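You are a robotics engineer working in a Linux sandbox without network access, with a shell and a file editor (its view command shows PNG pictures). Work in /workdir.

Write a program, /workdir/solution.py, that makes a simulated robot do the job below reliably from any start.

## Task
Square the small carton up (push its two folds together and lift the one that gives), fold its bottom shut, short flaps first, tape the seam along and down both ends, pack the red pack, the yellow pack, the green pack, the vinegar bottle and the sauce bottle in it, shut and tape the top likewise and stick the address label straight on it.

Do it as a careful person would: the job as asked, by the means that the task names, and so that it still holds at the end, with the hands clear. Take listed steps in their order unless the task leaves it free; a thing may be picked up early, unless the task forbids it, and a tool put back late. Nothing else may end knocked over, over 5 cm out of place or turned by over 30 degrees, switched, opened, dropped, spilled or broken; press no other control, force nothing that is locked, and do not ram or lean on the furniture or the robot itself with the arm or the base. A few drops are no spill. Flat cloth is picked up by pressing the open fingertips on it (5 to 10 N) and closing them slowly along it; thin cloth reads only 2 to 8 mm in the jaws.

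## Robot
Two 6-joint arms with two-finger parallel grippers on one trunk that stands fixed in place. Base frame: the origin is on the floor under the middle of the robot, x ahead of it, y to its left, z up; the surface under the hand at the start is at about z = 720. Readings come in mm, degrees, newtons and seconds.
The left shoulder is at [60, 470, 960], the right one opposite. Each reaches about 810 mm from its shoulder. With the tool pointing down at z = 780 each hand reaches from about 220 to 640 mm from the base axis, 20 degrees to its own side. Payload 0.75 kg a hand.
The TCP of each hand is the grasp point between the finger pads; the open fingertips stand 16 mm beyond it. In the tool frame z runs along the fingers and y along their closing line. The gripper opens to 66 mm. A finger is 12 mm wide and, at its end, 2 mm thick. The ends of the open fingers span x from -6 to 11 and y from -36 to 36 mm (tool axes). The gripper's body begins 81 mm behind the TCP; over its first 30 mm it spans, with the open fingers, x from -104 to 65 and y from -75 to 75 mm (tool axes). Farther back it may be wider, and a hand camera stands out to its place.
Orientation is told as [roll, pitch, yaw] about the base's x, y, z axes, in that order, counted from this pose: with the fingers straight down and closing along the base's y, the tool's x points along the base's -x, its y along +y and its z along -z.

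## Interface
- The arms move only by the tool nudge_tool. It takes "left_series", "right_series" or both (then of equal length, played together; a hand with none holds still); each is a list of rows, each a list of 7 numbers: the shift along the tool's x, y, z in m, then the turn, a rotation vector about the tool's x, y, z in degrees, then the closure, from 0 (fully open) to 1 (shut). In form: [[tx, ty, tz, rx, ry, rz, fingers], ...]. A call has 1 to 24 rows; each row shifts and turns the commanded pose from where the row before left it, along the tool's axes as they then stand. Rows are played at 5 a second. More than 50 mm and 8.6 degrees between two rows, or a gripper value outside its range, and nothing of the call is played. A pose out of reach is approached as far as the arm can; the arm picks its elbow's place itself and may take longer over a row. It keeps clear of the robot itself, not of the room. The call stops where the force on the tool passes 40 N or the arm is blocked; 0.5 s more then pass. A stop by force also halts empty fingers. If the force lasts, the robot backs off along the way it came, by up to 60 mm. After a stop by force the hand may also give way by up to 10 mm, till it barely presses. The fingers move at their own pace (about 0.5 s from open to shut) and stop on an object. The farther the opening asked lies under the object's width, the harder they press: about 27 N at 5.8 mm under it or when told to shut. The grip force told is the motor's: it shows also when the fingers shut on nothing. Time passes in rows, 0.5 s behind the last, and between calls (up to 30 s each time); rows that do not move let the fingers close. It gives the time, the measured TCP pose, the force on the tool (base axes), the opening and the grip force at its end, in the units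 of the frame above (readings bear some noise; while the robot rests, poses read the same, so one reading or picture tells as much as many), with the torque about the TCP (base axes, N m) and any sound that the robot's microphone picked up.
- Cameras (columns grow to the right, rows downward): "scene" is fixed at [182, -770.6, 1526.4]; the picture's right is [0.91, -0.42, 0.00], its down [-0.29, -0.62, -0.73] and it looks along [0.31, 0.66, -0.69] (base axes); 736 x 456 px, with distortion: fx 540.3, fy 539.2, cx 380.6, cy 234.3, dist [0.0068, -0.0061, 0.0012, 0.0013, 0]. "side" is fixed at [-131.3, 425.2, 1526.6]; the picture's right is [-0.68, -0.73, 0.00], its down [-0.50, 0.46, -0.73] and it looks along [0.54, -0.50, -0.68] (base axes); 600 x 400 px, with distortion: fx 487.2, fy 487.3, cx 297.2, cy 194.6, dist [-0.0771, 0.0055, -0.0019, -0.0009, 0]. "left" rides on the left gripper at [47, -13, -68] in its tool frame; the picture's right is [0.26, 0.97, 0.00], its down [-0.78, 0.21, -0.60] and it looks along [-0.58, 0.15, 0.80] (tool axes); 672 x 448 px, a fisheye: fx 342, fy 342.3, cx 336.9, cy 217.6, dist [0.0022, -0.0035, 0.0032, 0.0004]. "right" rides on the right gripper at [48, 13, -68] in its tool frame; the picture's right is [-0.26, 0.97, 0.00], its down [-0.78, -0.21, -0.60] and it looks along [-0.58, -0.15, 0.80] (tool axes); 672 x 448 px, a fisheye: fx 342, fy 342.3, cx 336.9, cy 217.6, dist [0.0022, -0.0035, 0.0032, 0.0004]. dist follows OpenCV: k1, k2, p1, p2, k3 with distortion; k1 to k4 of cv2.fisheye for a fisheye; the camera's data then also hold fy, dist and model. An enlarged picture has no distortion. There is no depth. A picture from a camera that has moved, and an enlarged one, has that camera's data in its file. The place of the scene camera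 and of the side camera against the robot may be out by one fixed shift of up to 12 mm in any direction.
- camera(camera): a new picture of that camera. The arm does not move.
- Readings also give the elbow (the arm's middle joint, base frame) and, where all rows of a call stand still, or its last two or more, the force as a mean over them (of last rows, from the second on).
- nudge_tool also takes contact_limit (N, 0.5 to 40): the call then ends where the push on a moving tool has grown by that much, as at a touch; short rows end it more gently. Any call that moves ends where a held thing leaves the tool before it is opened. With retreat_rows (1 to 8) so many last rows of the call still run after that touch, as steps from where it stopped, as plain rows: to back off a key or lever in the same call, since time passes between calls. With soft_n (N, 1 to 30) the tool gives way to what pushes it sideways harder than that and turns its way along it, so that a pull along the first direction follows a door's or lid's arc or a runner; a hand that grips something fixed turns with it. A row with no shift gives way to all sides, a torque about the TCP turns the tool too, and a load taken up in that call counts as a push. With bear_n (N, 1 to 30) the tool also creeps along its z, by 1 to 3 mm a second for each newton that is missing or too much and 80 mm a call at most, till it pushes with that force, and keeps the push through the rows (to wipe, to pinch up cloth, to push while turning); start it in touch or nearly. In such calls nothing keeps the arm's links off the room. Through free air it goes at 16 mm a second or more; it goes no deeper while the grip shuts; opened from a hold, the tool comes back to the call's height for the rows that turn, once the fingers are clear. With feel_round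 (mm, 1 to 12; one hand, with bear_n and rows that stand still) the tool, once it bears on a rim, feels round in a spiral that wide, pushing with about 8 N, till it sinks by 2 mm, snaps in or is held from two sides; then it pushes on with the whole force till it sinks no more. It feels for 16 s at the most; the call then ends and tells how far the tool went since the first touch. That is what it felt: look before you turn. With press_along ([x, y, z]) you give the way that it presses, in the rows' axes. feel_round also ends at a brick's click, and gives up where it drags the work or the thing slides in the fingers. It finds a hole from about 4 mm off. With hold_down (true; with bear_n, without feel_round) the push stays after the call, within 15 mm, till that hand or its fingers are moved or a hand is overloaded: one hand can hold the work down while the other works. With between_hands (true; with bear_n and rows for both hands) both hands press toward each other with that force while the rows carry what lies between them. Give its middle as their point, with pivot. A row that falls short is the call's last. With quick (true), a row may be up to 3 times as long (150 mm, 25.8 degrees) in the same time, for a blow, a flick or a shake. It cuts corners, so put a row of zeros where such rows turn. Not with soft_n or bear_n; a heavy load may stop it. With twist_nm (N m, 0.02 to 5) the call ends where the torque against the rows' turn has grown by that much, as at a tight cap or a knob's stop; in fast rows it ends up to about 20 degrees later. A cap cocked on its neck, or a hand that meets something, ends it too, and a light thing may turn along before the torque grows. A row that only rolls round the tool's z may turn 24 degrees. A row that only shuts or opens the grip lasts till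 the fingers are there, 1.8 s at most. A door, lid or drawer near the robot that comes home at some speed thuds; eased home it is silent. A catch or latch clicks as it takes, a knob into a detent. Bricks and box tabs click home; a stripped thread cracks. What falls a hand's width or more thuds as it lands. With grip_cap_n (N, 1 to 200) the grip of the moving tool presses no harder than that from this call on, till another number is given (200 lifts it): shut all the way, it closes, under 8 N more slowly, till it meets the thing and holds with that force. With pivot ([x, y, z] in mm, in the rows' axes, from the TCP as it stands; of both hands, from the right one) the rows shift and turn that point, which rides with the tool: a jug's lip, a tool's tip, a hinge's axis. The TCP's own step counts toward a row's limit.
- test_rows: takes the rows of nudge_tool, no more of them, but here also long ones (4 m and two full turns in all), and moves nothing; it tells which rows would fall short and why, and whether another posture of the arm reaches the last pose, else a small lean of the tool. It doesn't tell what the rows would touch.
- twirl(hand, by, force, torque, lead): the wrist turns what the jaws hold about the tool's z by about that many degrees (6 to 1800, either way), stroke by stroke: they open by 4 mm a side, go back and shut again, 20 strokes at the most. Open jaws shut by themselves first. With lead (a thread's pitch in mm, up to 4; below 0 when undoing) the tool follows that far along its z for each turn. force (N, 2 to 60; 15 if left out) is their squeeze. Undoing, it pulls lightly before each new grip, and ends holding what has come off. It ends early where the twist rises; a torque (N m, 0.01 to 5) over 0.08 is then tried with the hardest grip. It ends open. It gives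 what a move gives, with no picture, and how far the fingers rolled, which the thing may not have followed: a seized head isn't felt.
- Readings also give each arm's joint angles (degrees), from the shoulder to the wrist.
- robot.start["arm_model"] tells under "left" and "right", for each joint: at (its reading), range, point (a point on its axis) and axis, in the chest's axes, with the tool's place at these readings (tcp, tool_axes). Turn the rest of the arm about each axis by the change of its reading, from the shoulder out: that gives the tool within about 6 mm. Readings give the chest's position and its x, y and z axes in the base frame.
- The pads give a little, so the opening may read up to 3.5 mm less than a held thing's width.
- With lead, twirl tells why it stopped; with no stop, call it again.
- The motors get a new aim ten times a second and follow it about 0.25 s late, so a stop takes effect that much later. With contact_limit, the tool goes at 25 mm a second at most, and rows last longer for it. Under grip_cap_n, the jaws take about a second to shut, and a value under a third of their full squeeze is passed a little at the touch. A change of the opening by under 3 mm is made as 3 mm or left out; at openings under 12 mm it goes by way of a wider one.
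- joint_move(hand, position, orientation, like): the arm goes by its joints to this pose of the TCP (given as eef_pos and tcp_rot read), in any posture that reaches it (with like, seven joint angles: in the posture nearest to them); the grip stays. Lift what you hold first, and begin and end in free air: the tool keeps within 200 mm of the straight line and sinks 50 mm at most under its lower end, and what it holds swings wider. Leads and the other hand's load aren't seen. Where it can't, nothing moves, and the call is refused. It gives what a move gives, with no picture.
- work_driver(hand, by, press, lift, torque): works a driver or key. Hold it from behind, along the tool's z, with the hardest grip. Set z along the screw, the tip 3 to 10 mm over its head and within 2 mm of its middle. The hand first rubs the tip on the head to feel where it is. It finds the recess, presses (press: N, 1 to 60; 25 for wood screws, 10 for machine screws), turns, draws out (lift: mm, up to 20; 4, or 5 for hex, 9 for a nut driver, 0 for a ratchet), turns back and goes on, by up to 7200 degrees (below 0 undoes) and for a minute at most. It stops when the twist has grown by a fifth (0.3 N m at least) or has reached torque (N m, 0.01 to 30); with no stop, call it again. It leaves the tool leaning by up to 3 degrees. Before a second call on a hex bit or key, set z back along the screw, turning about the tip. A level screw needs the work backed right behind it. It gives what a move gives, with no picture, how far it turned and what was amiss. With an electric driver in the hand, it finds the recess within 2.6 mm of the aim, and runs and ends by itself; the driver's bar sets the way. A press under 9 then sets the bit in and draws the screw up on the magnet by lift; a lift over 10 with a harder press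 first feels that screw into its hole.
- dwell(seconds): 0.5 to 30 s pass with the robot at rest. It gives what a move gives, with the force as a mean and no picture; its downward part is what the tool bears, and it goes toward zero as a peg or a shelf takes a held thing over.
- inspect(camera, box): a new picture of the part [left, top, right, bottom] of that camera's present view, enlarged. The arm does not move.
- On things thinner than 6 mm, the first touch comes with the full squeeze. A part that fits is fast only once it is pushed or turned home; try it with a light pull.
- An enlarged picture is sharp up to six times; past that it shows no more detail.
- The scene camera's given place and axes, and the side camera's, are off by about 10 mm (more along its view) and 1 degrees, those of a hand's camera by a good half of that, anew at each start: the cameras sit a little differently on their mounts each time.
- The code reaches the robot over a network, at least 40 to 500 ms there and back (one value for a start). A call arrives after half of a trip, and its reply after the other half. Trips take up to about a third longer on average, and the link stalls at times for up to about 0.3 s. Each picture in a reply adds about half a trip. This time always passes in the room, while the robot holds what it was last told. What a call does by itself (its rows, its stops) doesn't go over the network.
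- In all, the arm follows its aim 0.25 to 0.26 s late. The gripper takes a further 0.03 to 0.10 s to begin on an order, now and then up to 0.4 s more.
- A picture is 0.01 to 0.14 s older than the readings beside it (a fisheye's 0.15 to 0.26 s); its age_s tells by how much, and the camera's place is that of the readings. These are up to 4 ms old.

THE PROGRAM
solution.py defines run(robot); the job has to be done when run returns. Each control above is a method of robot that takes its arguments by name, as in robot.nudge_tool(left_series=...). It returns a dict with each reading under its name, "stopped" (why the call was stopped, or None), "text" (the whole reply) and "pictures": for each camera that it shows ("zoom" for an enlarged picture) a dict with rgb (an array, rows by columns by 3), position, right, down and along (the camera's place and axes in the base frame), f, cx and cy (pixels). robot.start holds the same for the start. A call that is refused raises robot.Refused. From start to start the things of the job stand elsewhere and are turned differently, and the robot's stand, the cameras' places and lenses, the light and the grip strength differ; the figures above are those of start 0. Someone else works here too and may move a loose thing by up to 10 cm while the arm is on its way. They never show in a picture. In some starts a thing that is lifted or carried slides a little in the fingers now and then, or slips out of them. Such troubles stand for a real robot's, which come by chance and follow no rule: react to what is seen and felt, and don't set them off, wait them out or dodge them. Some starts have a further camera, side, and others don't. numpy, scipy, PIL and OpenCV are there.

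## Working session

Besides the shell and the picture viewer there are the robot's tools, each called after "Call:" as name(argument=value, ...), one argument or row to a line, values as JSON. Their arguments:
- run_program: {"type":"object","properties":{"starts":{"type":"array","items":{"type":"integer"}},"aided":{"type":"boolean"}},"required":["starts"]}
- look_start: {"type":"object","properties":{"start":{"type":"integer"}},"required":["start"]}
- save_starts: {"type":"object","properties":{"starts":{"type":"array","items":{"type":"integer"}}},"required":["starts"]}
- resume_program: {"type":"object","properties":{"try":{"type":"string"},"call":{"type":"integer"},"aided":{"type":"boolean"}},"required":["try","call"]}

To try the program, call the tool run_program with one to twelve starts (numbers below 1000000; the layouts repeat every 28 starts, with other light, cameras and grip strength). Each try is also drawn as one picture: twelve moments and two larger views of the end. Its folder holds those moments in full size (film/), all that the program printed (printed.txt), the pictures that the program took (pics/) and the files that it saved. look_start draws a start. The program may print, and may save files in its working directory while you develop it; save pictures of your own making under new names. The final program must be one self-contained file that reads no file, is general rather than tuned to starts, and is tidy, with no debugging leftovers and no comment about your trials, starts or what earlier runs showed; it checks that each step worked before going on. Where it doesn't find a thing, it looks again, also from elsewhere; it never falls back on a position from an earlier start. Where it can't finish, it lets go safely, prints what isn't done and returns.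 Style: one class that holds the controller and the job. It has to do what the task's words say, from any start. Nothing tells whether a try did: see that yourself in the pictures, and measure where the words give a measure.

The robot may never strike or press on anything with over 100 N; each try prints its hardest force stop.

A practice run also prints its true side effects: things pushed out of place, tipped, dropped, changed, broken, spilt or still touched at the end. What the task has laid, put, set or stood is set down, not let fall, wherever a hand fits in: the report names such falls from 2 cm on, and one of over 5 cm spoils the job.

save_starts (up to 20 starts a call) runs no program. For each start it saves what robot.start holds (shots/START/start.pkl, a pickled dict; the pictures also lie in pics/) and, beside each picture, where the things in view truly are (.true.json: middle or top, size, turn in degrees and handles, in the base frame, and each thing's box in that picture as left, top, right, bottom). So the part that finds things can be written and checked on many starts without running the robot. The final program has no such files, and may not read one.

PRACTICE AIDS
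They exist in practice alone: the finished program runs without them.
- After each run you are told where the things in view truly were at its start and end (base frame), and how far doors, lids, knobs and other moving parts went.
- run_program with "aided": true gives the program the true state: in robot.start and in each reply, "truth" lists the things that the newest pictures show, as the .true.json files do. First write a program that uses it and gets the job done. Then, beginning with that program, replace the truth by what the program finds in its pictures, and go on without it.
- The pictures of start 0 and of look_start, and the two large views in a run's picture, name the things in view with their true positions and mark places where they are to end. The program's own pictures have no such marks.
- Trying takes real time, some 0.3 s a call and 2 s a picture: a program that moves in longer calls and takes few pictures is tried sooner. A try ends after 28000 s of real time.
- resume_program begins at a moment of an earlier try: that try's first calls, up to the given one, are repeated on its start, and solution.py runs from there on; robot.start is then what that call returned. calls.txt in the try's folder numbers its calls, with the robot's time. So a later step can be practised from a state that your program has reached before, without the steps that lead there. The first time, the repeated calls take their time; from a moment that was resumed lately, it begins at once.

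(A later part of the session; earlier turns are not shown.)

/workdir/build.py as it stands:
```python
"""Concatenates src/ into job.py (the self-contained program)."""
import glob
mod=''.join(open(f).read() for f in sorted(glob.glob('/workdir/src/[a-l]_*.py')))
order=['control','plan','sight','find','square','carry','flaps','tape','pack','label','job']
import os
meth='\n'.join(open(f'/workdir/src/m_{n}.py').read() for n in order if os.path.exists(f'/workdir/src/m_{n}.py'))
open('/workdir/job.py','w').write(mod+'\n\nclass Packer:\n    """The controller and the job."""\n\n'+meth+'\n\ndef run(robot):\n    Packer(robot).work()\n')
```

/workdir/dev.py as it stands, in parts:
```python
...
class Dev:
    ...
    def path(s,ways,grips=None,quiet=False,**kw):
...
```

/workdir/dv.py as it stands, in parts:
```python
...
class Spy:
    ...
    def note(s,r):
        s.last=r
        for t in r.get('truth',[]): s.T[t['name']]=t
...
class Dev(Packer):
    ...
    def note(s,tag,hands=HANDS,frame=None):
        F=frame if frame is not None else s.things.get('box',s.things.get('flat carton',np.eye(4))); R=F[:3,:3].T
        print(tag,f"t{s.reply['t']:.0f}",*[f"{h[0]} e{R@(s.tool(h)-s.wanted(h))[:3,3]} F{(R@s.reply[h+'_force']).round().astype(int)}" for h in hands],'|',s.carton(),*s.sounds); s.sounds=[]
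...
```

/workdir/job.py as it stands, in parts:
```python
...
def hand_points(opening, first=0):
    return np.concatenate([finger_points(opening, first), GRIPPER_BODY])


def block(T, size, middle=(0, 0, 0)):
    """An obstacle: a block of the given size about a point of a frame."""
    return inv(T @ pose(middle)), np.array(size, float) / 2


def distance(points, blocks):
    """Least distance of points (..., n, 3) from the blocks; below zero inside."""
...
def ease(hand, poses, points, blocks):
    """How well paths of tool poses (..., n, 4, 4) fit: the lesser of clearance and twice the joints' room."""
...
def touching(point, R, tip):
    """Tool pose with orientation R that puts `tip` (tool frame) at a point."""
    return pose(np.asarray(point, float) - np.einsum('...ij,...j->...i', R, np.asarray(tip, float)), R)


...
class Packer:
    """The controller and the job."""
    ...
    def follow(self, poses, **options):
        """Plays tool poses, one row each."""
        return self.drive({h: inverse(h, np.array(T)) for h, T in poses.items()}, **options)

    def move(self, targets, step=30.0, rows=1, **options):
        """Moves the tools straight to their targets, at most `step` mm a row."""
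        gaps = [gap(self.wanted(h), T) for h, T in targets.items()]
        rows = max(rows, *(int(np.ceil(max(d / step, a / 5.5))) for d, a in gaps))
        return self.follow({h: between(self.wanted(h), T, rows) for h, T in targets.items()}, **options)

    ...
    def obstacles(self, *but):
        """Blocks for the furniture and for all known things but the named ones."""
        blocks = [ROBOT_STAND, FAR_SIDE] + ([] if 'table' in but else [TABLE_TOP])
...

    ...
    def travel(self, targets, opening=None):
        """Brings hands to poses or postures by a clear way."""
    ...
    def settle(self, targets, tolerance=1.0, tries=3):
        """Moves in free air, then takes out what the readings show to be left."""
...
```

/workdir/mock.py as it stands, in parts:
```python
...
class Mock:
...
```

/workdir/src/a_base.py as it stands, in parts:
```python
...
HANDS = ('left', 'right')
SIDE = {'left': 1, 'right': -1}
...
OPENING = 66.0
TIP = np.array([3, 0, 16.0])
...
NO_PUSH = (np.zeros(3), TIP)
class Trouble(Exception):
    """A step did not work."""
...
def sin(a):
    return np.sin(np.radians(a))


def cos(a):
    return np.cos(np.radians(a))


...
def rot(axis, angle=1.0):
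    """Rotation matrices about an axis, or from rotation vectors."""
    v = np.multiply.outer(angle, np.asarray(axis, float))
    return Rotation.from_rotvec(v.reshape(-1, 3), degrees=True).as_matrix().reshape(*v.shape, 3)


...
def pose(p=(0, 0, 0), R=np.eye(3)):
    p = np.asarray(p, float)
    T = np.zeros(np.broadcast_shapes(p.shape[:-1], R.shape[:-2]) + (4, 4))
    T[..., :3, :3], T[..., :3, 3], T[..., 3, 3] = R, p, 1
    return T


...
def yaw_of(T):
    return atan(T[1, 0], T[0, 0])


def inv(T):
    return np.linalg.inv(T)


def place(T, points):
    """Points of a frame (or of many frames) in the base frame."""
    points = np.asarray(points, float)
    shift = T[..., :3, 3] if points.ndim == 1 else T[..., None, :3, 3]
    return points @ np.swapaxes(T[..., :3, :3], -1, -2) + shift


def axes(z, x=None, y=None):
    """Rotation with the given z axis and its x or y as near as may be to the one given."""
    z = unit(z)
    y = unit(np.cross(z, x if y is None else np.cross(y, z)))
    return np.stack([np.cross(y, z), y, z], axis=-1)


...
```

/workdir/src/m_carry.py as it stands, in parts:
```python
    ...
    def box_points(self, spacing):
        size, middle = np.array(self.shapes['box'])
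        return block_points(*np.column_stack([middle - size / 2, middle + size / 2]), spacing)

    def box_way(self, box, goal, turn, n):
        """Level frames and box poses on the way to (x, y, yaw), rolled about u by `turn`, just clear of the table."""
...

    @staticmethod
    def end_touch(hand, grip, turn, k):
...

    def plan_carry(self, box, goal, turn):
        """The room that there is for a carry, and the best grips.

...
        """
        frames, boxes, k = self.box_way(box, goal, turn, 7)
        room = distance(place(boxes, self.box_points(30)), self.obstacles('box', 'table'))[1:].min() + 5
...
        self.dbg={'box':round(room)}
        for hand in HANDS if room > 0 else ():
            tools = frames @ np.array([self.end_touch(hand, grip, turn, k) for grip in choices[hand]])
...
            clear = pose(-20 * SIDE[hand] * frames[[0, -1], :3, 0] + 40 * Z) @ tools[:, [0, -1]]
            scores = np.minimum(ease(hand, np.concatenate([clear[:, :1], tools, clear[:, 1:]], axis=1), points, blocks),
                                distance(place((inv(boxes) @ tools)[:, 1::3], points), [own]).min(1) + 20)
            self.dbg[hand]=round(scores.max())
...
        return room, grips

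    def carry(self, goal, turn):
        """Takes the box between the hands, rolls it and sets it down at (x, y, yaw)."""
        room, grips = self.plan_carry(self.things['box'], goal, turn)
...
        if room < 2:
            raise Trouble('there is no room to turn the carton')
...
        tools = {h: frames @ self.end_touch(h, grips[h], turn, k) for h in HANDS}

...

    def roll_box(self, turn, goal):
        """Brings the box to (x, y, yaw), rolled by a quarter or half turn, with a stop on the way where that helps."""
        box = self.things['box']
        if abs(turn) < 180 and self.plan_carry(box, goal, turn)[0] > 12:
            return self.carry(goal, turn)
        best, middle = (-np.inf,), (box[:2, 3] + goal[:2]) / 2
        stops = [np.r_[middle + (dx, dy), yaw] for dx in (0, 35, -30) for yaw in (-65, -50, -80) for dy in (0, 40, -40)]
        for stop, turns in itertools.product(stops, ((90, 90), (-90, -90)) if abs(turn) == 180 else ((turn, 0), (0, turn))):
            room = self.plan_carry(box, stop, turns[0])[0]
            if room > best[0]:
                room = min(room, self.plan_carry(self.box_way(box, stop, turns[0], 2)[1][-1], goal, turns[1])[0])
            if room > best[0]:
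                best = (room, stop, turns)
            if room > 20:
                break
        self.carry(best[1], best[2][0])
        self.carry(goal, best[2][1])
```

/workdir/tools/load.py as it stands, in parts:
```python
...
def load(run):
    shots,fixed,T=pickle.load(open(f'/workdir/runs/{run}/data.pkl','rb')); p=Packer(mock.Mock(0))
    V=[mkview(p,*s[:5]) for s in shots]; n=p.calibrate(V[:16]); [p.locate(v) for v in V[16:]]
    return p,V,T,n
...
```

```bash
cd /workdir
python - <<'E'
s=open('/workdir/src/m_carry.py').read()
a=s.index('    @staticmethod\n    def end_touch'); b=s.index('    def roll_box')
s=s[:a]+'''    @staticmethod
    def end_touch(hand, grip, turn, k):
        """Tool poses in the box's level frame for a hand that presses on an end wall while the box rolls."""
        lean, first, last = grip
        inward, rise = SIDE[hand] * X, 30 * (Z + (turn != 0) * rot(X, -turn) @ Z)
        R = rot(X, first + (last - first) * k) @ axes(sin(lean) * inward - cos(lean) * Z, x=-inward)
        return touching(rot(X, turn * k) @ rise - 113.5 * inward, R, END_TIP)

    def plan_carry(self, box, goal, turn):
        """The room that there is for a carry, and the best grips.

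        The left hand rolls the box on two fingertips, set aslant so that they also keep it square; the
        right one is a pivot. Both lean far out, where their rubber pads touch the card.
        """
        frames, boxes, k = self.box_way(box, goal, turn, 7)
        room = distance(place(boxes, self.box_points(30)), self.obstacles('box', 'table'))[1:].min() + 5
        slants = itertools.product((0, 20, -20, 40, 60), repeat=2) if turn else [(a, a) for a in (0, 20, -20, 35)]
        choices = {'left': [(lean, slant - turn / 2, slant + turn / 2) for lean in (58, 50, 66)
                            for slant in (0, 15, -15, 30 * (turn == 0))],
                   'right': [(lean, *slant) for slant in slants for lean in (60, 55)]}
        grips, own, blocks = {}, block(np.eye(4), *self.shapes['box']), self.obstacles('box')
        self.dbg={'box':round(room)}
        for hand in HANDS if room > 0 else ():
            tools = frames @ np.array([self.end_touch(hand, grip, turn, k) for grip in choices[hand]])
            points = hand_points(8 if turn and hand == 'right' else OPENING, 30)
            clear = pose(-20 * SIDE[hand] * frames[[0, -1], :3, 0] + 40 * Z) @ tools[:, [0, -1]]
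            scores = np.minimum(ease(hand, np.concatenate([clear[:, :1], tools, clear[:, 1:]], axis=1), points, blocks),
                                distance(place((inv(boxes) @ tools)[:, 1::3], points), [own]).min(1) + 20)
            self.dbg[hand]=round(scores.max())
            grips[hand], room = choices[hand][np.minimum(scores, 22).argmax()], min(room, scores.max())
        return room, grips

    def carry(self, goal, turn):
        """Takes the box between the hands, rolls it and sets it down at (x, y, yaw)."""
        room, grips = self.plan_carry(self.things['box'], goal, turn)
        print('carry', goal, turn, round(room), grips)
        if room < 2:
            raise Trouble('there is no room to turn the carton')
        frames, boxes, k = self.box_way(self.things['box'], goal, turn, 25 if turn else 13)
        tools = {h: frames @ self.end_touch(h, grips[h], turn, k) for h in HANDS}

        def at(i, out=0.0, up=0.0):
            return {h: pose(up * Z - out * SIDE[h] * frames[i, :3, 0]) @ tools[h][i] for h in HANDS}

        def squeeze(i, force):
            return {h: (SIDE[h] * force * frames[i, :3, 0], END_TIP) for h in HANDS}

        self.travel(at(0, 20, 40), opening={'left': OPENING, 'right': 8 if turn else OPENING})
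        self.move(at(0, 20), free=True)
        self.settle(at(0, 8))
        self.move(at(0), rows=3, push=squeeze(0, 2))
        self.move(at(0), rows=4, push=squeeze(0, 14))
        self.note('squeezed')
        self.move(at(1, up=4), rows=4)
        self.note('lifted')
        for i in range(2, len(k) - 1, 6):
            self.follow({h: pose(4 * Z) @ tools[h][i:i + 6] for h in HANDS}, push=squeeze(i + 5, 14))
            self.note(i, frame=frames[i + 5])
        self.move(at(-1, up=-2), rows=6)
        self.note('down', frame=frames[-1])
        self.move(at(-1), rows=4, push=squeeze(-1, 0))
        self.move(at(-1, 20), step=7)
        self.move(at(-1, 20, 40), free=True)
        self.things['box'] = boxes[-1]

'''+s[b:]
open('/workdir/src/m_carry.py','w').write(s)
s=open('/workdir/src/a_base.py').read()
s=s.replace("END_TIP = {1: np.array([-2, 0, 16.0]), -1: np.array([8.5, 0, 16.0])}","END_TIP = np.array([-2, 0, 16.0])")
open('/workdir/src/a_base.py','w').write(s)
E
python build.py; cat > /tmp/t3.py <<'E'
import sys; sys.path.insert(0,'/workdir'); sys.path.insert(0,'/workdir/tools')
from dv import *; import mock, layout
S=pickle.load(open('/workdir/cal/sleeves.pkl','rb'))
for s in range(0,28):
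    p=Packer(mock.Mock(s)); p.things=S[s]; b=p.things['box']; t=time.time(); o=[]
    for g in ((360,-110,-42),(370,-130,-60),(*b[:2,3],yaw_of(b))): p.plan_carry(b,g,-90); o.append(list(p.dbg.values()))
    print(s,b[:2,3].round(),round(yaw_of(b)),*o)
E
python /tmp/t3.py
```

```text
0 [ 387. -210.] -87 [30, 0, 25] [30, 0, 25] [30, -181, 40]
1 [ 397. -113.] -101 [17, 10, 41] [17, 10, 41] [17, -4, 43]
2 [ 426. -180.] -86 [14, -49, 42] [14, -7, 43] [14, -198, 43]
3 [ 402. -144.] -95 [47, 0, 31] [47, 0, 31] [47, -9, 41]
4 [ 349. -167.] -92 [10, -101, 41] [15, -96, 41] [15, -353, 41]
5 [ 439. -172.] -83 [19, -2, 27] [19, -2, 27] [18, -227, 27]
6 [ 483. -138.] -79 [54, -11, 24] [69, -2, 24] [50, -247, 24]
7 [ 429. -128.] -64 [47, -2, 23] [47, 4, 23] [47, 4, 23]
8 [ 454. -200.] -73 [5, 1, 28] [30, 9, 28] [57, 7, 28]
9 [410. -81.] -101 [29, 8, 41] [24, 8, 41] [31, -5, 43]
10 [ 365. -173.] -90 [13, -59, 41] [13, -58, 41] [13, -331, 41]
11 [ 399. -163.] -93 [27, -6, 27] [27, -6, 27] [27, -198, 41]
12 [ 460. -211.] -68 [50, 7, 23] [53, 11, 23] [53, 21, 23]
13 [ 393. -100.] -91 [34, -315, 23] [31, -352, 23] [51, -394, 32]
14 [371. -89.] -109 [18, 14, 42] [18, 14, 43] [14, 2, 43]
15 [ 522. -136.] -66 [15, 0, 27] [15, 7, 27] [-3]
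16 [ 491. -145.] -83 [16, -3, 37] [16, -3, 37] [14, -198, 37]
17 [ 363. -104.] -95 [22, -343, 41] [22, -366, 41] [24, -389, 41]
18 [ 463. -185.] -85 [54, 0, 23] [60, 0, 23] [59, -198, 23]
19 [ 335. -183.] -89 [-6] [1, -2, 40] [4, -309, 40]
20 [ 502. -123.] -83 [54, 0, 35] [54, 0, 35] [36, -198, 35]
21 [ 366. -237.] -93 [26, -1, 41] [33, -1, 41] [31, -198, 41]
22 [ 383. -226.] -83 [28, 2, 42] [33, 5, 43] [41, -4, 43]
23 [ 432. -248.] -67 [37, 6, 23] [37, 14, 23] [37, 27, 23]
24 [ 365. -119.] -95 [27, -324, 41] [27, -361, 41] [26, -382, 41]
25 [360. -55.] -90 [2, -398, 35] [-4] [31, -397, 41]
26 [ 379. -232.] -81 [22, 1, 33] [28, 7, 33] [34, 1, 41]
27 [ 424. -162.] -90 [31, -6, 42] [31, -6, 43] [31, -198, 43]
```

```bash
cd /workdir && ls && wc -l src/*.py
```

```text
__pycache__
arm.py
boxlib.py
build.py
cal
dev.py
dv.py
gunlib.py
job.py
kin.py
mock.py
pics
plan.py
runs
shots
solution.py
src
st.pkl
st026.pkl
st030.pkl
st032.pkl
st036.pkl
st038.pkl
st039.pkl
st041.pkl
st041a.pkl
st042.pkl
st043.pkl
st045.pkl
st048.pkl
st051.pkl
st052.pkl
st054.pkl
st057.pkl
st058.pkl
st060.pkl
start0
tools
view
  176 src/a_base.py
   24 src/b_const.py
   78 src/c_optics.py
   86 src/d_shapes.py
  104 src/m_carry.py
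  129 src/m_control.py
  103 src/m_flaps.py
   12 src/m_job.py
   72 src/m_plan.py
   92 src/m_sight.py
  121 src/m_square.py
  997 total
```

```bash
cd /workdir && cat src/a_base.py src/b_const.py src/d_shapes.py
```

```text
"""Squares up, tapes, packs and labels a small carton with two arms.

Lengths are in mm, angles in degrees, forces in N. A pose is a 4 x 4 matrix in
the base frame. The box frame has its origin in the middle of the four walls,
u along the seam (left end to right end), z up and w = z x u.
"""
import itertools

import cv2
import numpy as np
from scipy import ndimage
from scipy.spatial.transform import Rotation

X, Y, Z = np.eye(3)
HANDS = ('left', 'right')
SIDE = {'left': 1, 'right': -1}
TABLE = 720.0

# Arm: link lengths, joint ranges, and the servos' stiffness (N m/rad) and dead band.
UPPER_ARM, ELBOW_OFFSET, FOREARM, HAND = 300.0, 59.55, 300.0, 199.7
LOW = np.array([-175, -104, 2, -175, -105, -175.0])
HIGH = np.array([175, 70, 178, 175, 126, 175.0])
STIFFNESS = np.array([81, 300, 350, 60, 100, 30.0])
DEAD_BAND = np.array([0.2, 0.68, 0.5, 0.25, 0.22, 0.18])
BACKLASH = 0.08
OPENING = 66.0
TIP = np.array([3, 0, 16.0])
END_TIP = np.array([-2, 0, 16.0])
NO_PUSH = (np.zeros(3), TIP)


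class Trouble(Exception):
    """A step did not work."""


def unit(v):
    v = np.asarray(v, float)
    return v / np.linalg.norm(v, axis=-1, keepdims=True)


def length(v):
    return np.linalg.norm(v, axis=-1)


def sin(a):
    return np.sin(np.radians(a))


def cos(a):
    return np.cos(np.radians(a))


def tan(a):
    return np.tan(np.radians(a))


def atan(y, x):
    return np.degrees(np.arctan2(y, x))


def wrap(a, period=360):
    return (a + period / 2) % period - period / 2


def rot(axis, angle=1.0):
    """Rotation matrices about an axis, or from rotation vectors."""
    v = np.multiply.outer(angle, np.asarray(axis, float))
    return Rotation.from_rotvec(v.reshape(-1, 3), degrees=True).as_matrix().reshape(*v.shape, 3)


def rotvec(R):
    v = Rotation.from_matrix(R.reshape(-1, 3, 3)).as_rotvec(degrees=True)
    return v.reshape(R.shape[:-1])


def pose(p=(0, 0, 0), R=np.eye(3)):
    p = np.asarray(p, float)
    T = np.zeros(np.broadcast_shapes(p.shape[:-1], R.shape[:-2]) + (4, 4))
    T[..., :3, :3], T[..., :3, 3], T[..., 3, 3] = R, p, 1
    return T


def level(x, y, z, yaw):
    return pose((x, y, z), rot(Z, yaw))


def yaw_of(T):
    return atan(T[1, 0], T[0, 0])


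def inv(T):
    return np.linalg.inv(T)


def place(T, points):
    """Points of a frame (or of many frames) in the base frame."""
    points = np.asarray(points, float)
    shift = T[..., :3, 3] if points.ndim == 1 else T[..., None, :3, 3]
    return points @ np.swapaxes(T[..., :3, :3], -1, -2) + shift


def axes(z, x=None, y=None):
    """Rotation with the given z axis and its x or y as near as may be to the one given."""
    z = unit(z)
    y = unit(np.cross(z, x if y is None else np.cross(y, z)))
    return np.stack([np.cross(y, z), y, z], axis=-1)


def between(A, B, n):
    """n poses on the straight way from A to B, A left out."""
    k = np.arange(1, n + 1) / n
    return pose(A[:3, 3] + np.outer(k, B[:3, 3] - A[:3, 3]), A[:3, :3] @ rot(rotvec(A[:3, :3].T @ B[:3, :3]), k))


def gap(A, B):
    """Distance and angle between poses."""
    turn = np.swapaxes(A[..., :3, :3], -1, -2) @ B[..., :3, :3]
    return length(A[..., :3, 3] - B[..., :3, 3]), length(rotvec(turn))


def chain(hand, q):
    """Joint points, joint axes and tool pose for joint angles of shape (..., 6)."""
    s, q = SIDE[hand], np.asarray(q, float)
    a = rot(-s * Z, q[..., 0])
    b = a @ rot(Y, q[..., 1])
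    c = b @ rot(Y, q[..., 2] - 90)
    d = c @ rot(-s * X, q[..., 3])
    e = d @ rot(Y, q[..., 4])
    f = e @ rot(-s * X, q[..., 5])
    shoulder = np.broadcast_to([60.0, 470.0 * s, 960.0], q.shape[:-1] + (3,))
    elbow = shoulder + b @ [ELBOW_OFFSET, 0, UPPER_ARM]
    wrist = elbow + FOREARM * c[..., 0]
    points = np.stack([shoulder, shoulder, elbow, wrist, wrist, wrist], axis=-2)
    lines = np.stack([-s * a[..., 2], a[..., 1], a[..., 1], -s * c[..., 0], d[..., 1], -s * e[..., 0]], axis=-2)
    return points, lines, pose(wrist + HAND * f[..., 0], np.stack([-f[..., 2], f[..., 1], f[..., 0]], axis=-1))


def forward(hand, q):
    return chain(hand, q)[2]


def inverse(hand, T):
    """Joint angles (elbow up, wrist bent down) for tool poses; NaN where out of reach."""
    s, upper = SIDE[hand], np.hypot(UPPER_ARM, ELBOW_OFFSET)
    v = place(T, [0, 0, -HAND]) - [60, 470 * s, 960]
    swing, rise, d = atan(v[..., 1], v[..., 0]), atan(v[..., 2], length(v[..., :2])), length(v)
    far = d >= upper + FOREARM
    d = np.minimum(d, upper + FOREARM - 1e-6)
    up = rise + np.degrees(np.arccos(np.clip((upper ** 2 + d * d - FOREARM ** 2) / (2 * upper * d), -1, 1)))
    down = np.degrees(np.arccos(np.clip((FOREARM ** 2 + d * d - upper ** 2) / (2 * FOREARM * d), -1, 1))) - rise
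    q2 = 90 - up - atan(ELBOW_OFFSET, UPPER_ARM)
    M = np.swapaxes(rot(Z, swing) @ rot(Y, down), -1, -2) @ T[..., :3, :3]
    q = np.stack([-s * swing, q2, 90 - q2 + down, -s * atan(M[..., 1, 2], -M[..., 2, 2]),
                  np.degrees(np.arccos(np.clip(M[..., 0, 2], -1, 1))), -s * atan(M[..., 0, 1], -M[..., 0, 0])], axis=-1)
    return np.where(far[..., None], np.nan, q)


def jacobian(hand, q, point=None):
    """Shift of a point on the tool (mm) and its turn, each per degree of the joints."""
    points, lines, T = chain(hand, q)
    point = T[..., :3, 3] if point is None else point
    shift = np.radians(np.cross(lines, point[..., None, :] - points))
    return np.swapaxes(np.concatenate([shift, lines], axis=-1), -1, -2)


def sag(hand, q):
    """How far the joints give under the arm's own weight."""
    points, lines, T = chain(hand, q)
    wrist = points[..., 3, :]

    def torque(at):
        return np.cross(lines, at[..., None, :] - points)[..., 2] * -9.81e-3

    return (torque(wrist) * [0, 0, 0.277, 0, 0, 0]
            + torque(wrist + 100 * T[..., :3, 2]) * [0, 0.208, -0.101, 0.406, 0.246, 0]
            + torque(wrist - 30 * T[..., :3, 0]) * [0, 0, 0, 0, 0, 0.134])

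# Pairs of postures (left, right) from which the table is surveyed and the arms are calibrated.
SURVEY = [((18, -10, 102, 13, 85, 18), (40, 25, 48, 18, 106, 45)),
          ((-39, -17, 132, 53, 86, 27), (73, 36, 52, -23, 113, 0)),
          ((28, 45, 35, 4, 113, 32), (23, 42, 46, 36, 88, 102)),
          ((65, 37, 64, -34, 114, -16), (28, -22, 142, 65, 39, 15)),
          ((61, 13, 82, 2, 67, -7), (49, -29, 128, -25, 68, 122)),
          ((45, 18, 72, 26, 74, 40), (-40, -10, 125, 35, 92, -5)),
          ((62, 49, 32, -15, 93, 127), (-17, 17, 84, 9, 87, -18)),
          ((26, 51, 43, 54, 74, 89), (7, 4, 92, 5, 88, 7))]
REST = np.array([25.0, -15, 100, 0, 95, 25])

# Outline of an open finger's end as its camera sees it (tool frame).
FINGER_OUTLINE = np.array([[[-9, 33.2, -19.4], [-2.4, 33.2, 13.6]], [[-1, 33.2, 15.6], [7.3, 33.2, 15.6]],
                           [[8.7, 34.6, 13.6], [15.3, 48.8, -19.4]]])

PACKS = ('red pack', 'yellow pack', 'green pack')
BOTTLES = ('vinegar bottle', 'sauce bottle')
# Size of each thing's block, and its middle in the thing's frame.
SHAPES = {**{name: ((72, 35, 112), (0, 0, 56)) for name in PACKS},
          **{name: ((34, 34, 92), (0, 0, 46)) for name in BOTTLES},
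          'tray': ((200, 250, 15), (0, 0, 7.5)), 'feeder': ((120, 118, 75), (0, 0, 37.5)),
          'label': ((100, 114, 4), (0, 0, 0)), 'gun': ((307, 125, 58), (0, 0, 29)),
          'flat carton': ((370, 286, 13), (0, 0, 6.5)), 'box': ((226, 156, 288), (0, 0, 0))}


def block_points(x, y, z, spacing):
    grids = [np.linspace(a, b, max(2, round((b - a) / spacing) + 1)) for a, b in (x, y, z)]
    points = np.array(list(itertools.product(*grids)))
    return points[np.any((points == points.min(0)) | (points == points.max(0)), axis=1)]


GRIPPER_BODY = np.concatenate([block_points((-22, 22), (-77, 77), (-102, -75), 24),
                               block_points((-104, -58), (-23, 23), (-140, -97), 24),
                               block_points((42, 65), (-26, 26), (-98, -66), 26),
                               block_points((-33, 33), (-33, 33), (-225, -110), 33)])


def finger_points(opening, first=0):
    """Points on the fingers' edges (tool frame), from `first` mm behind their ends."""
    back = np.array([d for d in (0, 8, 18, 30, 45, 60, 75, 90) if d >= first], float)
    wide, thick = np.minimum(0.21 * back, 15), np.minimum(1.5 + 0.43 * back, 32)
    return np.concatenate([np.column_stack([x, side * (opening / 2 + y + 0 * back), 16 - back])
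                           for x in (-3 - wide, 9 + wide) for y in (0, thick) for side in (1, -1)])


def hand_points(opening, first=0):
    return np.concatenate([finger_points(opening, first), GRIPPER_BODY])


def block(T, size, middle=(0, 0, 0)):
    """An obstacle: a block of the given size about a point of a frame."""
    return inv(T @ pose(middle)), np.array(size, float) / 2


def distance(points, blocks):
    """Least distance of points (..., n, 3) from the blocks; below zero inside."""
    least = np.full(points.shape[:-2], np.inf)
    for T, half in blocks:
        d = np.abs(points @ T[:3, :3].T + T[:3, 3]) - half
        least = np.minimum(least, (length(np.maximum(d, 0)) + np.minimum(d.max(-1), 0)).min(-1))
    return least


def joint_room(q):
    """Degrees left to the nearest joint limit, stretched elbow or straight wrist, for each path (..., n, 6)."""
    room = np.minimum(q - [*LOW[:2], 16, LOW[3], 8, LOW[5]], HIGH - q).min(axis=(-1, -2))
    if q.shape[-2] > 1:
        room = np.minimum(room, 100 - np.abs(np.diff(q, axis=-2)).max(axis=(-1, -2)))
    return np.nan_to_num(room, nan=-99)


TABLE_TOP = block(pose((600, 0, TABLE - 50)), (830, 2000, 100))
ROBOT_STAND = block(pose((0, 0, 635)), (350, 1200, 400))
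FAR_SIDE = block(pose((900, 0, 800)), (380, 2000, 360))
HAND_BALLS = np.array([[0, 0, -190, 40], [0, 0, -140, 38], [0, 0, -90, 30], [0, 52, -88, 30], [0, -52, -88, 30],
                       [-80, 0, -118, 36], [52, 0, -82, 28], [0, 36, -45, 26], [0, -36, -45, 26], [3, 0, 0, 22]])


def arm_balls(hand, q):
    """Middles and radii of balls that cover an arm."""
    points, _, T = chain(hand, q)
    k = np.linspace(0, 1, 6)[:-1, None]
    links = [points[..., [i], :] * (1 - k) + points[..., [i + 1], :] * k for i in (1, 2)]
    return np.concatenate(links + [place(T, HAND_BALLS[:, :3])], axis=-2), np.r_[[50] * 6, [42] * 4, HAND_BALLS[:, 3]]


def apart(left, right):
    """Distance between the arms at given joint angles."""
    (a, radii), (b, _) = arm_balls('left', np.nan_to_num(left)), arm_balls('right', np.nan_to_num(right))
    return (length(a[..., :, None, :] - b[..., None, :, :]) - radii - radii[:, None]).min(axis=(-1, -2))


def ease(hand, poses, points, blocks):
    """How well paths of tool poses (..., n, 4, 4) fit: the lesser of clearance and twice the joints' room."""
    poses = np.asarray(poses)
    score = np.array(2.0 * joint_room(inverse(hand, poses)))
    good = score > 0
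    score[good] = np.minimum(score[good], distance(place(poses[good], points), blocks).min(-1))
    return score


def touching(point, R, tip):
    """Tool pose with orientation R that puts `tip` (tool frame) at a point."""
    return pose(np.asarray(point, float) - np.einsum('...ij,...j->...i', R, np.asarray(tip, float)), R)


def spaced(poses, n=3):
    """Poses with n - 1 more between each two."""
    return np.concatenate([poses[:1]] + [between(a, b, n) for a, b in zip(poses, poses[1:])])
```

```bash
cd /workdir && cat src/m_control.py src/m_plan.py
```

```text
    def __init__(self, robot):
        self.robot = robot
        self.reply = robot.start
        self.sounds = []
        self.zero = {h: np.zeros(6) for h in HANDS}
        self.mount = {h: np.eye(4) for h in HANDS}
        self.bias = {h: np.zeros(6) for h in HANDS}
        self.load = {h: (0.0, np.zeros(3)) for h in HANDS}
        self.opening = {h: OPENING for h in HANDS}
        self.held = {h: np.zeros((0, 3)) for h in HANDS}
        self.things, self.shapes = {}, dict(SHAPES)
        self.aim, self.goal, self.sense, self.push = {}, {}, {}, {}
        for hand in HANDS:
            self.restart(hand)

    # ------------------------------------------------------------------ arms

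    def read_pose(self, hand):
        turn = Rotation.from_euler('xyz', self.reply[hand + '_tcp_rot'], degrees=True).as_matrix()
        return pose(self.reply[hand + '_eef_pos'], turn * [-1, 1, -1])

    def joints(self, hand):
        """True joint angles: the readings, sharpened by the pose reading, plus the zero errors."""
        q = np.delete(np.array(self.reply[hand + '_joint angles'], float), 2)
        T, read = forward(hand, q), self.read_pose(hand)
        miss = np.r_[read[:3, 3] - T[:3, 3], rotvec(read[:3, :3] @ T[:3, :3].T)]
        J = jacobian(hand, q)
        return q + np.linalg.solve(J.T @ J + 0.05 * np.eye(6), J.T @ miss) + self.zero[hand]

    def tool(self, hand):
        return forward(hand, self.joints(hand))

    def wanted(self, hand):
        return forward(hand, self.goal[hand])

    def restart(self, hand):
        """Takes the measured pose as the commanded one, as the robot does after a stop."""
        self.aim[hand] = self.read_pose(hand)
        self.goal[hand] = self.joints(hand)
        self.sense[hand] = np.zeros(6)
        self.push[hand] = NO_PUSH

    def give(self, hand, q, force, point):
        """Joint offsets at which the soft joints exert a force at a point of the tool."""
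        J = np.degrees(jacobian(hand, q, place(forward(hand, q), point))[..., :3, :]) / 1000
        return np.degrees(np.einsum('...ij,...i->...j', J, force) / STIFFNESS)

    def bearable(self, push):
        """Pushes scaled down alike, so that no command lies too far beyond its tool."""
        far = max(length(jacobian(h, self.goal[h])[:3] @ self.give(h, self.goal[h], *p)) for h, p in push.items())
        return {h: (force * min(1, 50 / max(far, 1)), point) for h, (force, point) in push.items()}

    def commands(self, hand, path, push, free):
        """Joint commands that make up for dead band, sag, load and the push along a path."""
        last, sense, senses = self.joints(hand) if free else self.goal[hand], self.sense[hand], []
        for q in path:
            sense, last = np.clip(sense + (q - last) / 0.15, -1, 1), q
            senses.append(sense)
        k = np.arange(1, len(path) + 1)[:, None] / len(path)
        weight, middle = self.load[hand]
        before = self.give(hand, path, *self.push[hand])
        offset = before + k * (self.give(hand, path, *push) - before) + self.give(hand, path, weight * Z, middle)
        self.goal[hand], self.sense[hand], self.push[hand] = path[-1], sense, push
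        return path + DEAD_BAND * senses - sag(hand, path) - self.bias[hand] - self.zero[hand] + offset

    def drive(self, paths, opening=None, push=None, free=False, **options):
        """Plays joint paths of equal length. Openings and pushes are reached at the end.

        Returns False if the robot stopped early. In free air the arms learn their steady error.
        """
        opening, push, rows = opening or {}, self.bearable(push) if push else {}, {}
        aims, widths = {}, {}
        for hand, path in paths.items():
            path = np.array(path, float)
            if np.isnan(path).any():
                raise Trouble(f'a pose is out of the {hand} arm\'s reach')
            command = self.commands(hand, path, push.get(hand, self.push[hand]), free)
            aims[hand] = np.concatenate([[self.aim[hand]], forward(hand, np.clip(command, LOW + 0.3, HIGH - 0.3))])
            widths[hand] = np.broadcast_to(opening.get(hand, self.opening[hand]), len(path))
        sizes = np.max([np.maximum(d / 49, a / 8.4) for T in aims.values() for d, a in [gap(T[:-1], T[1:])]], axis=0)
        parts = np.maximum(np.ceil(sizes), 1).astype(int)
        for hand, T in aims.items():
            T = aims[hand] = np.concatenate([T[:1]] + [between(a, b, n) for a, b, n in zip(T, T[1:], parts)])
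            steps = inv(T[:-1]) @ T[1:]
            widths[hand] = np.repeat(widths[hand], parts)
            closure = np.clip(1 - widths[hand] / OPENING, 0, 1)
            rows[hand] = np.column_stack([steps[:, :3, 3] / 1000, rotvec(steps[:, :3, :3]), closure])
        for first in range(0, parts.sum(), 24):
            last = min(first + 24, parts.sum())
            self.take(self.robot.nudge_tool(**{h + '_series': r[first:last].tolist() for h, r in rows.items()},
                                            **options))
            for hand in paths:
                self.aim[hand], self.opening[hand] = aims[hand][last], widths[hand][last - 1]
            if self.reply['stopped'] or any('approached' in key for key in self.reply):
                for hand in paths:
                    self.restart(hand)
                return False
        for hand in paths if free else ():
            miss = self.joints(hand) - self.goal[hand]
            if np.abs(miss).max() < 1.5:
                self.bias[hand] = self.bias[hand] + 0.4 * miss
        return True

    def take(self, reply):
        self.reply = reply
        self.sounds += [line for line in reply['text'].split('\n') if line.startswith('heard')]

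    def follow(self, poses, **options):
        """Plays tool poses, one row each."""
        return self.drive({h: inverse(h, np.array(T)) for h, T in poses.items()}, **options)

    def move(self, targets, step=30.0, rows=1, **options):
        """Moves the tools straight to their targets, at most `step` mm a row."""
        gaps = [gap(self.wanted(h), T) for h, T in targets.items()]
        rows = max(rows, *(int(np.ceil(max(d / step, a / 5.5))) for d, a in gaps))
        return self.follow({h: between(self.wanted(h), T, rows) for h, T in targets.items()}, **options)

    def shift(self, shifts, **options):
        return self.move({h: pose(v) @ self.wanted(h) for h, v in shifts.items()}, **options)

    def swing(self, postures, free=True, **options):
        """Moves the arms straight in joint space."""
        rows = 2
        for hand, q in postures.items():
            T = forward(hand, np.linspace(self.goal[hand], q, 21))
            d, a = gap(T[:-1], T[1:])
            rows = max(rows, int(np.ceil(20 * max(d.max() / 38, a.max() / 6.8))))
        paths = {h: np.linspace(self.goal[h], q, rows + 1)[1:] for h, q in postures.items()}
        return self.drive(paths, free=free, **options)
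    # ------------------------------------------------------------------ getting about

    def obstacles(self, *but):
        """Blocks for the furniture and for all known things but the named ones."""
        blocks = [ROBOT_STAND, FAR_SIDE] + ([] if 'table' in but else [TABLE_TOP])
        return blocks + [block(T, *self.shapes[name]) for name, T in self.things.items() if name not in but]

    def clearance(self, paths, blocks):
        """Least room along joint paths, at each step, to the blocks and between the arms."""
        rooms = [apart(*(paths.get(h, self.goal[h]) for h in HANDS)) - 5]
        for hand, q in paths.items():
            points = np.concatenate([hand_points(self.opening[hand]), self.held[hand]])
            forearm = arm_balls(hand, q)[0][..., 5:10, :]
            rooms += [distance(place(forward(hand, q), points), blocks), distance(forearm, blocks) - 42]
        return np.min(rooms, axis=0)

    def raised(self, hand, q, height):
        """A posture above the given one, drawn toward the shoulder as far as the reach needs."""
        T = forward(hand, q)
        back = unit([60 - T[0, 3], 470 * SIDE[hand] - T[1, 3], 0])
        for pull in range(0, 160, 20):
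            high = inverse(hand, pose(height * Z + pull * back) @ T)
            if joint_room(high[None]) > 4:
                return high
        return q

    def route(self, postures, blocks):
        """The roomiest of a few ways through joint space, as a list of postures for all the hands."""
        best = (-np.inf, None)
        for first, rest, last in itertools.product((0, 70, 160), (False, True), (0, 70, 160)):
            stops = [{h: self.goal[h] for h in postures}]
            stops += [{h: self.raised(h, self.goal[h], first) for h in postures}] if first else []
            stops += [{h: REST for h in postures}] if rest else []
            stops += [{h: self.raised(h, q, last) for h, q in postures.items()}] if last else []
            stops += [postures]
            room = self.clearance({h: np.concatenate([np.linspace(a[h], b[h], 16) for a, b in zip(stops, stops[1:])])
                                   for h in postures}, blocks)
            needed = np.minimum(25, np.minimum(room[0] + np.arange(len(room)), room[-1] + np.arange(len(room))[::-1]))
            score = min((room - needed).min(), -4) - 0.5 * len(stops) - 0.6 * rest
            if score > best[0]:
                best = (score, stops[1:], room.min() - min(room[0], room[-1], 8))
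            if score >= -5:
                break
        return best[1] if best[2] > -3 else None

    def travel(self, targets, opening=None):
        """Brings hands to poses or postures by a clear way."""
        postures = {h: np.asarray(T, float) if np.ndim(T) == 1 else inverse(h, T) for h, T in targets.items()}
        if np.isnan(list(postures.values())).any():
            raise Trouble('a place is out of reach')
        stops = self.route(postures, self.obstacles())
        if stops is None and len(postures) > 1:
            return [self.travel({h: q}, opening) for h, q in
                    sorted(postures.items(), key=lambda item: self.route(dict([item]), self.obstacles()) is None)]
        if stops is None:
            raise Trouble('no clear way for the ' + next(iter(postures)) + ' arm')
        for stop in stops:
            if not self.swing(stop, opening=opening if stop is stops[-1] else None):
                raise Trouble('an arm was stopped on its way')

    def settle(self, targets, tolerance=1.0, tries=3):
        """Moves in free air, then takes out what the readings show to be left."""
        self.move(targets, step=12, free=True)
        for _ in range(tries):
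            off = {h: T for h, T in targets.items() if gap(self.tool(h), T)[0] > tolerance}
            if not off:
                break
            self.move(off, free=True)

    def rest(self, *hands):
        self.travel({h: REST for h in hands or HANDS}, opening={h: OPENING for h in hands or HANDS
                                                                if not len(self.held[h])})
```

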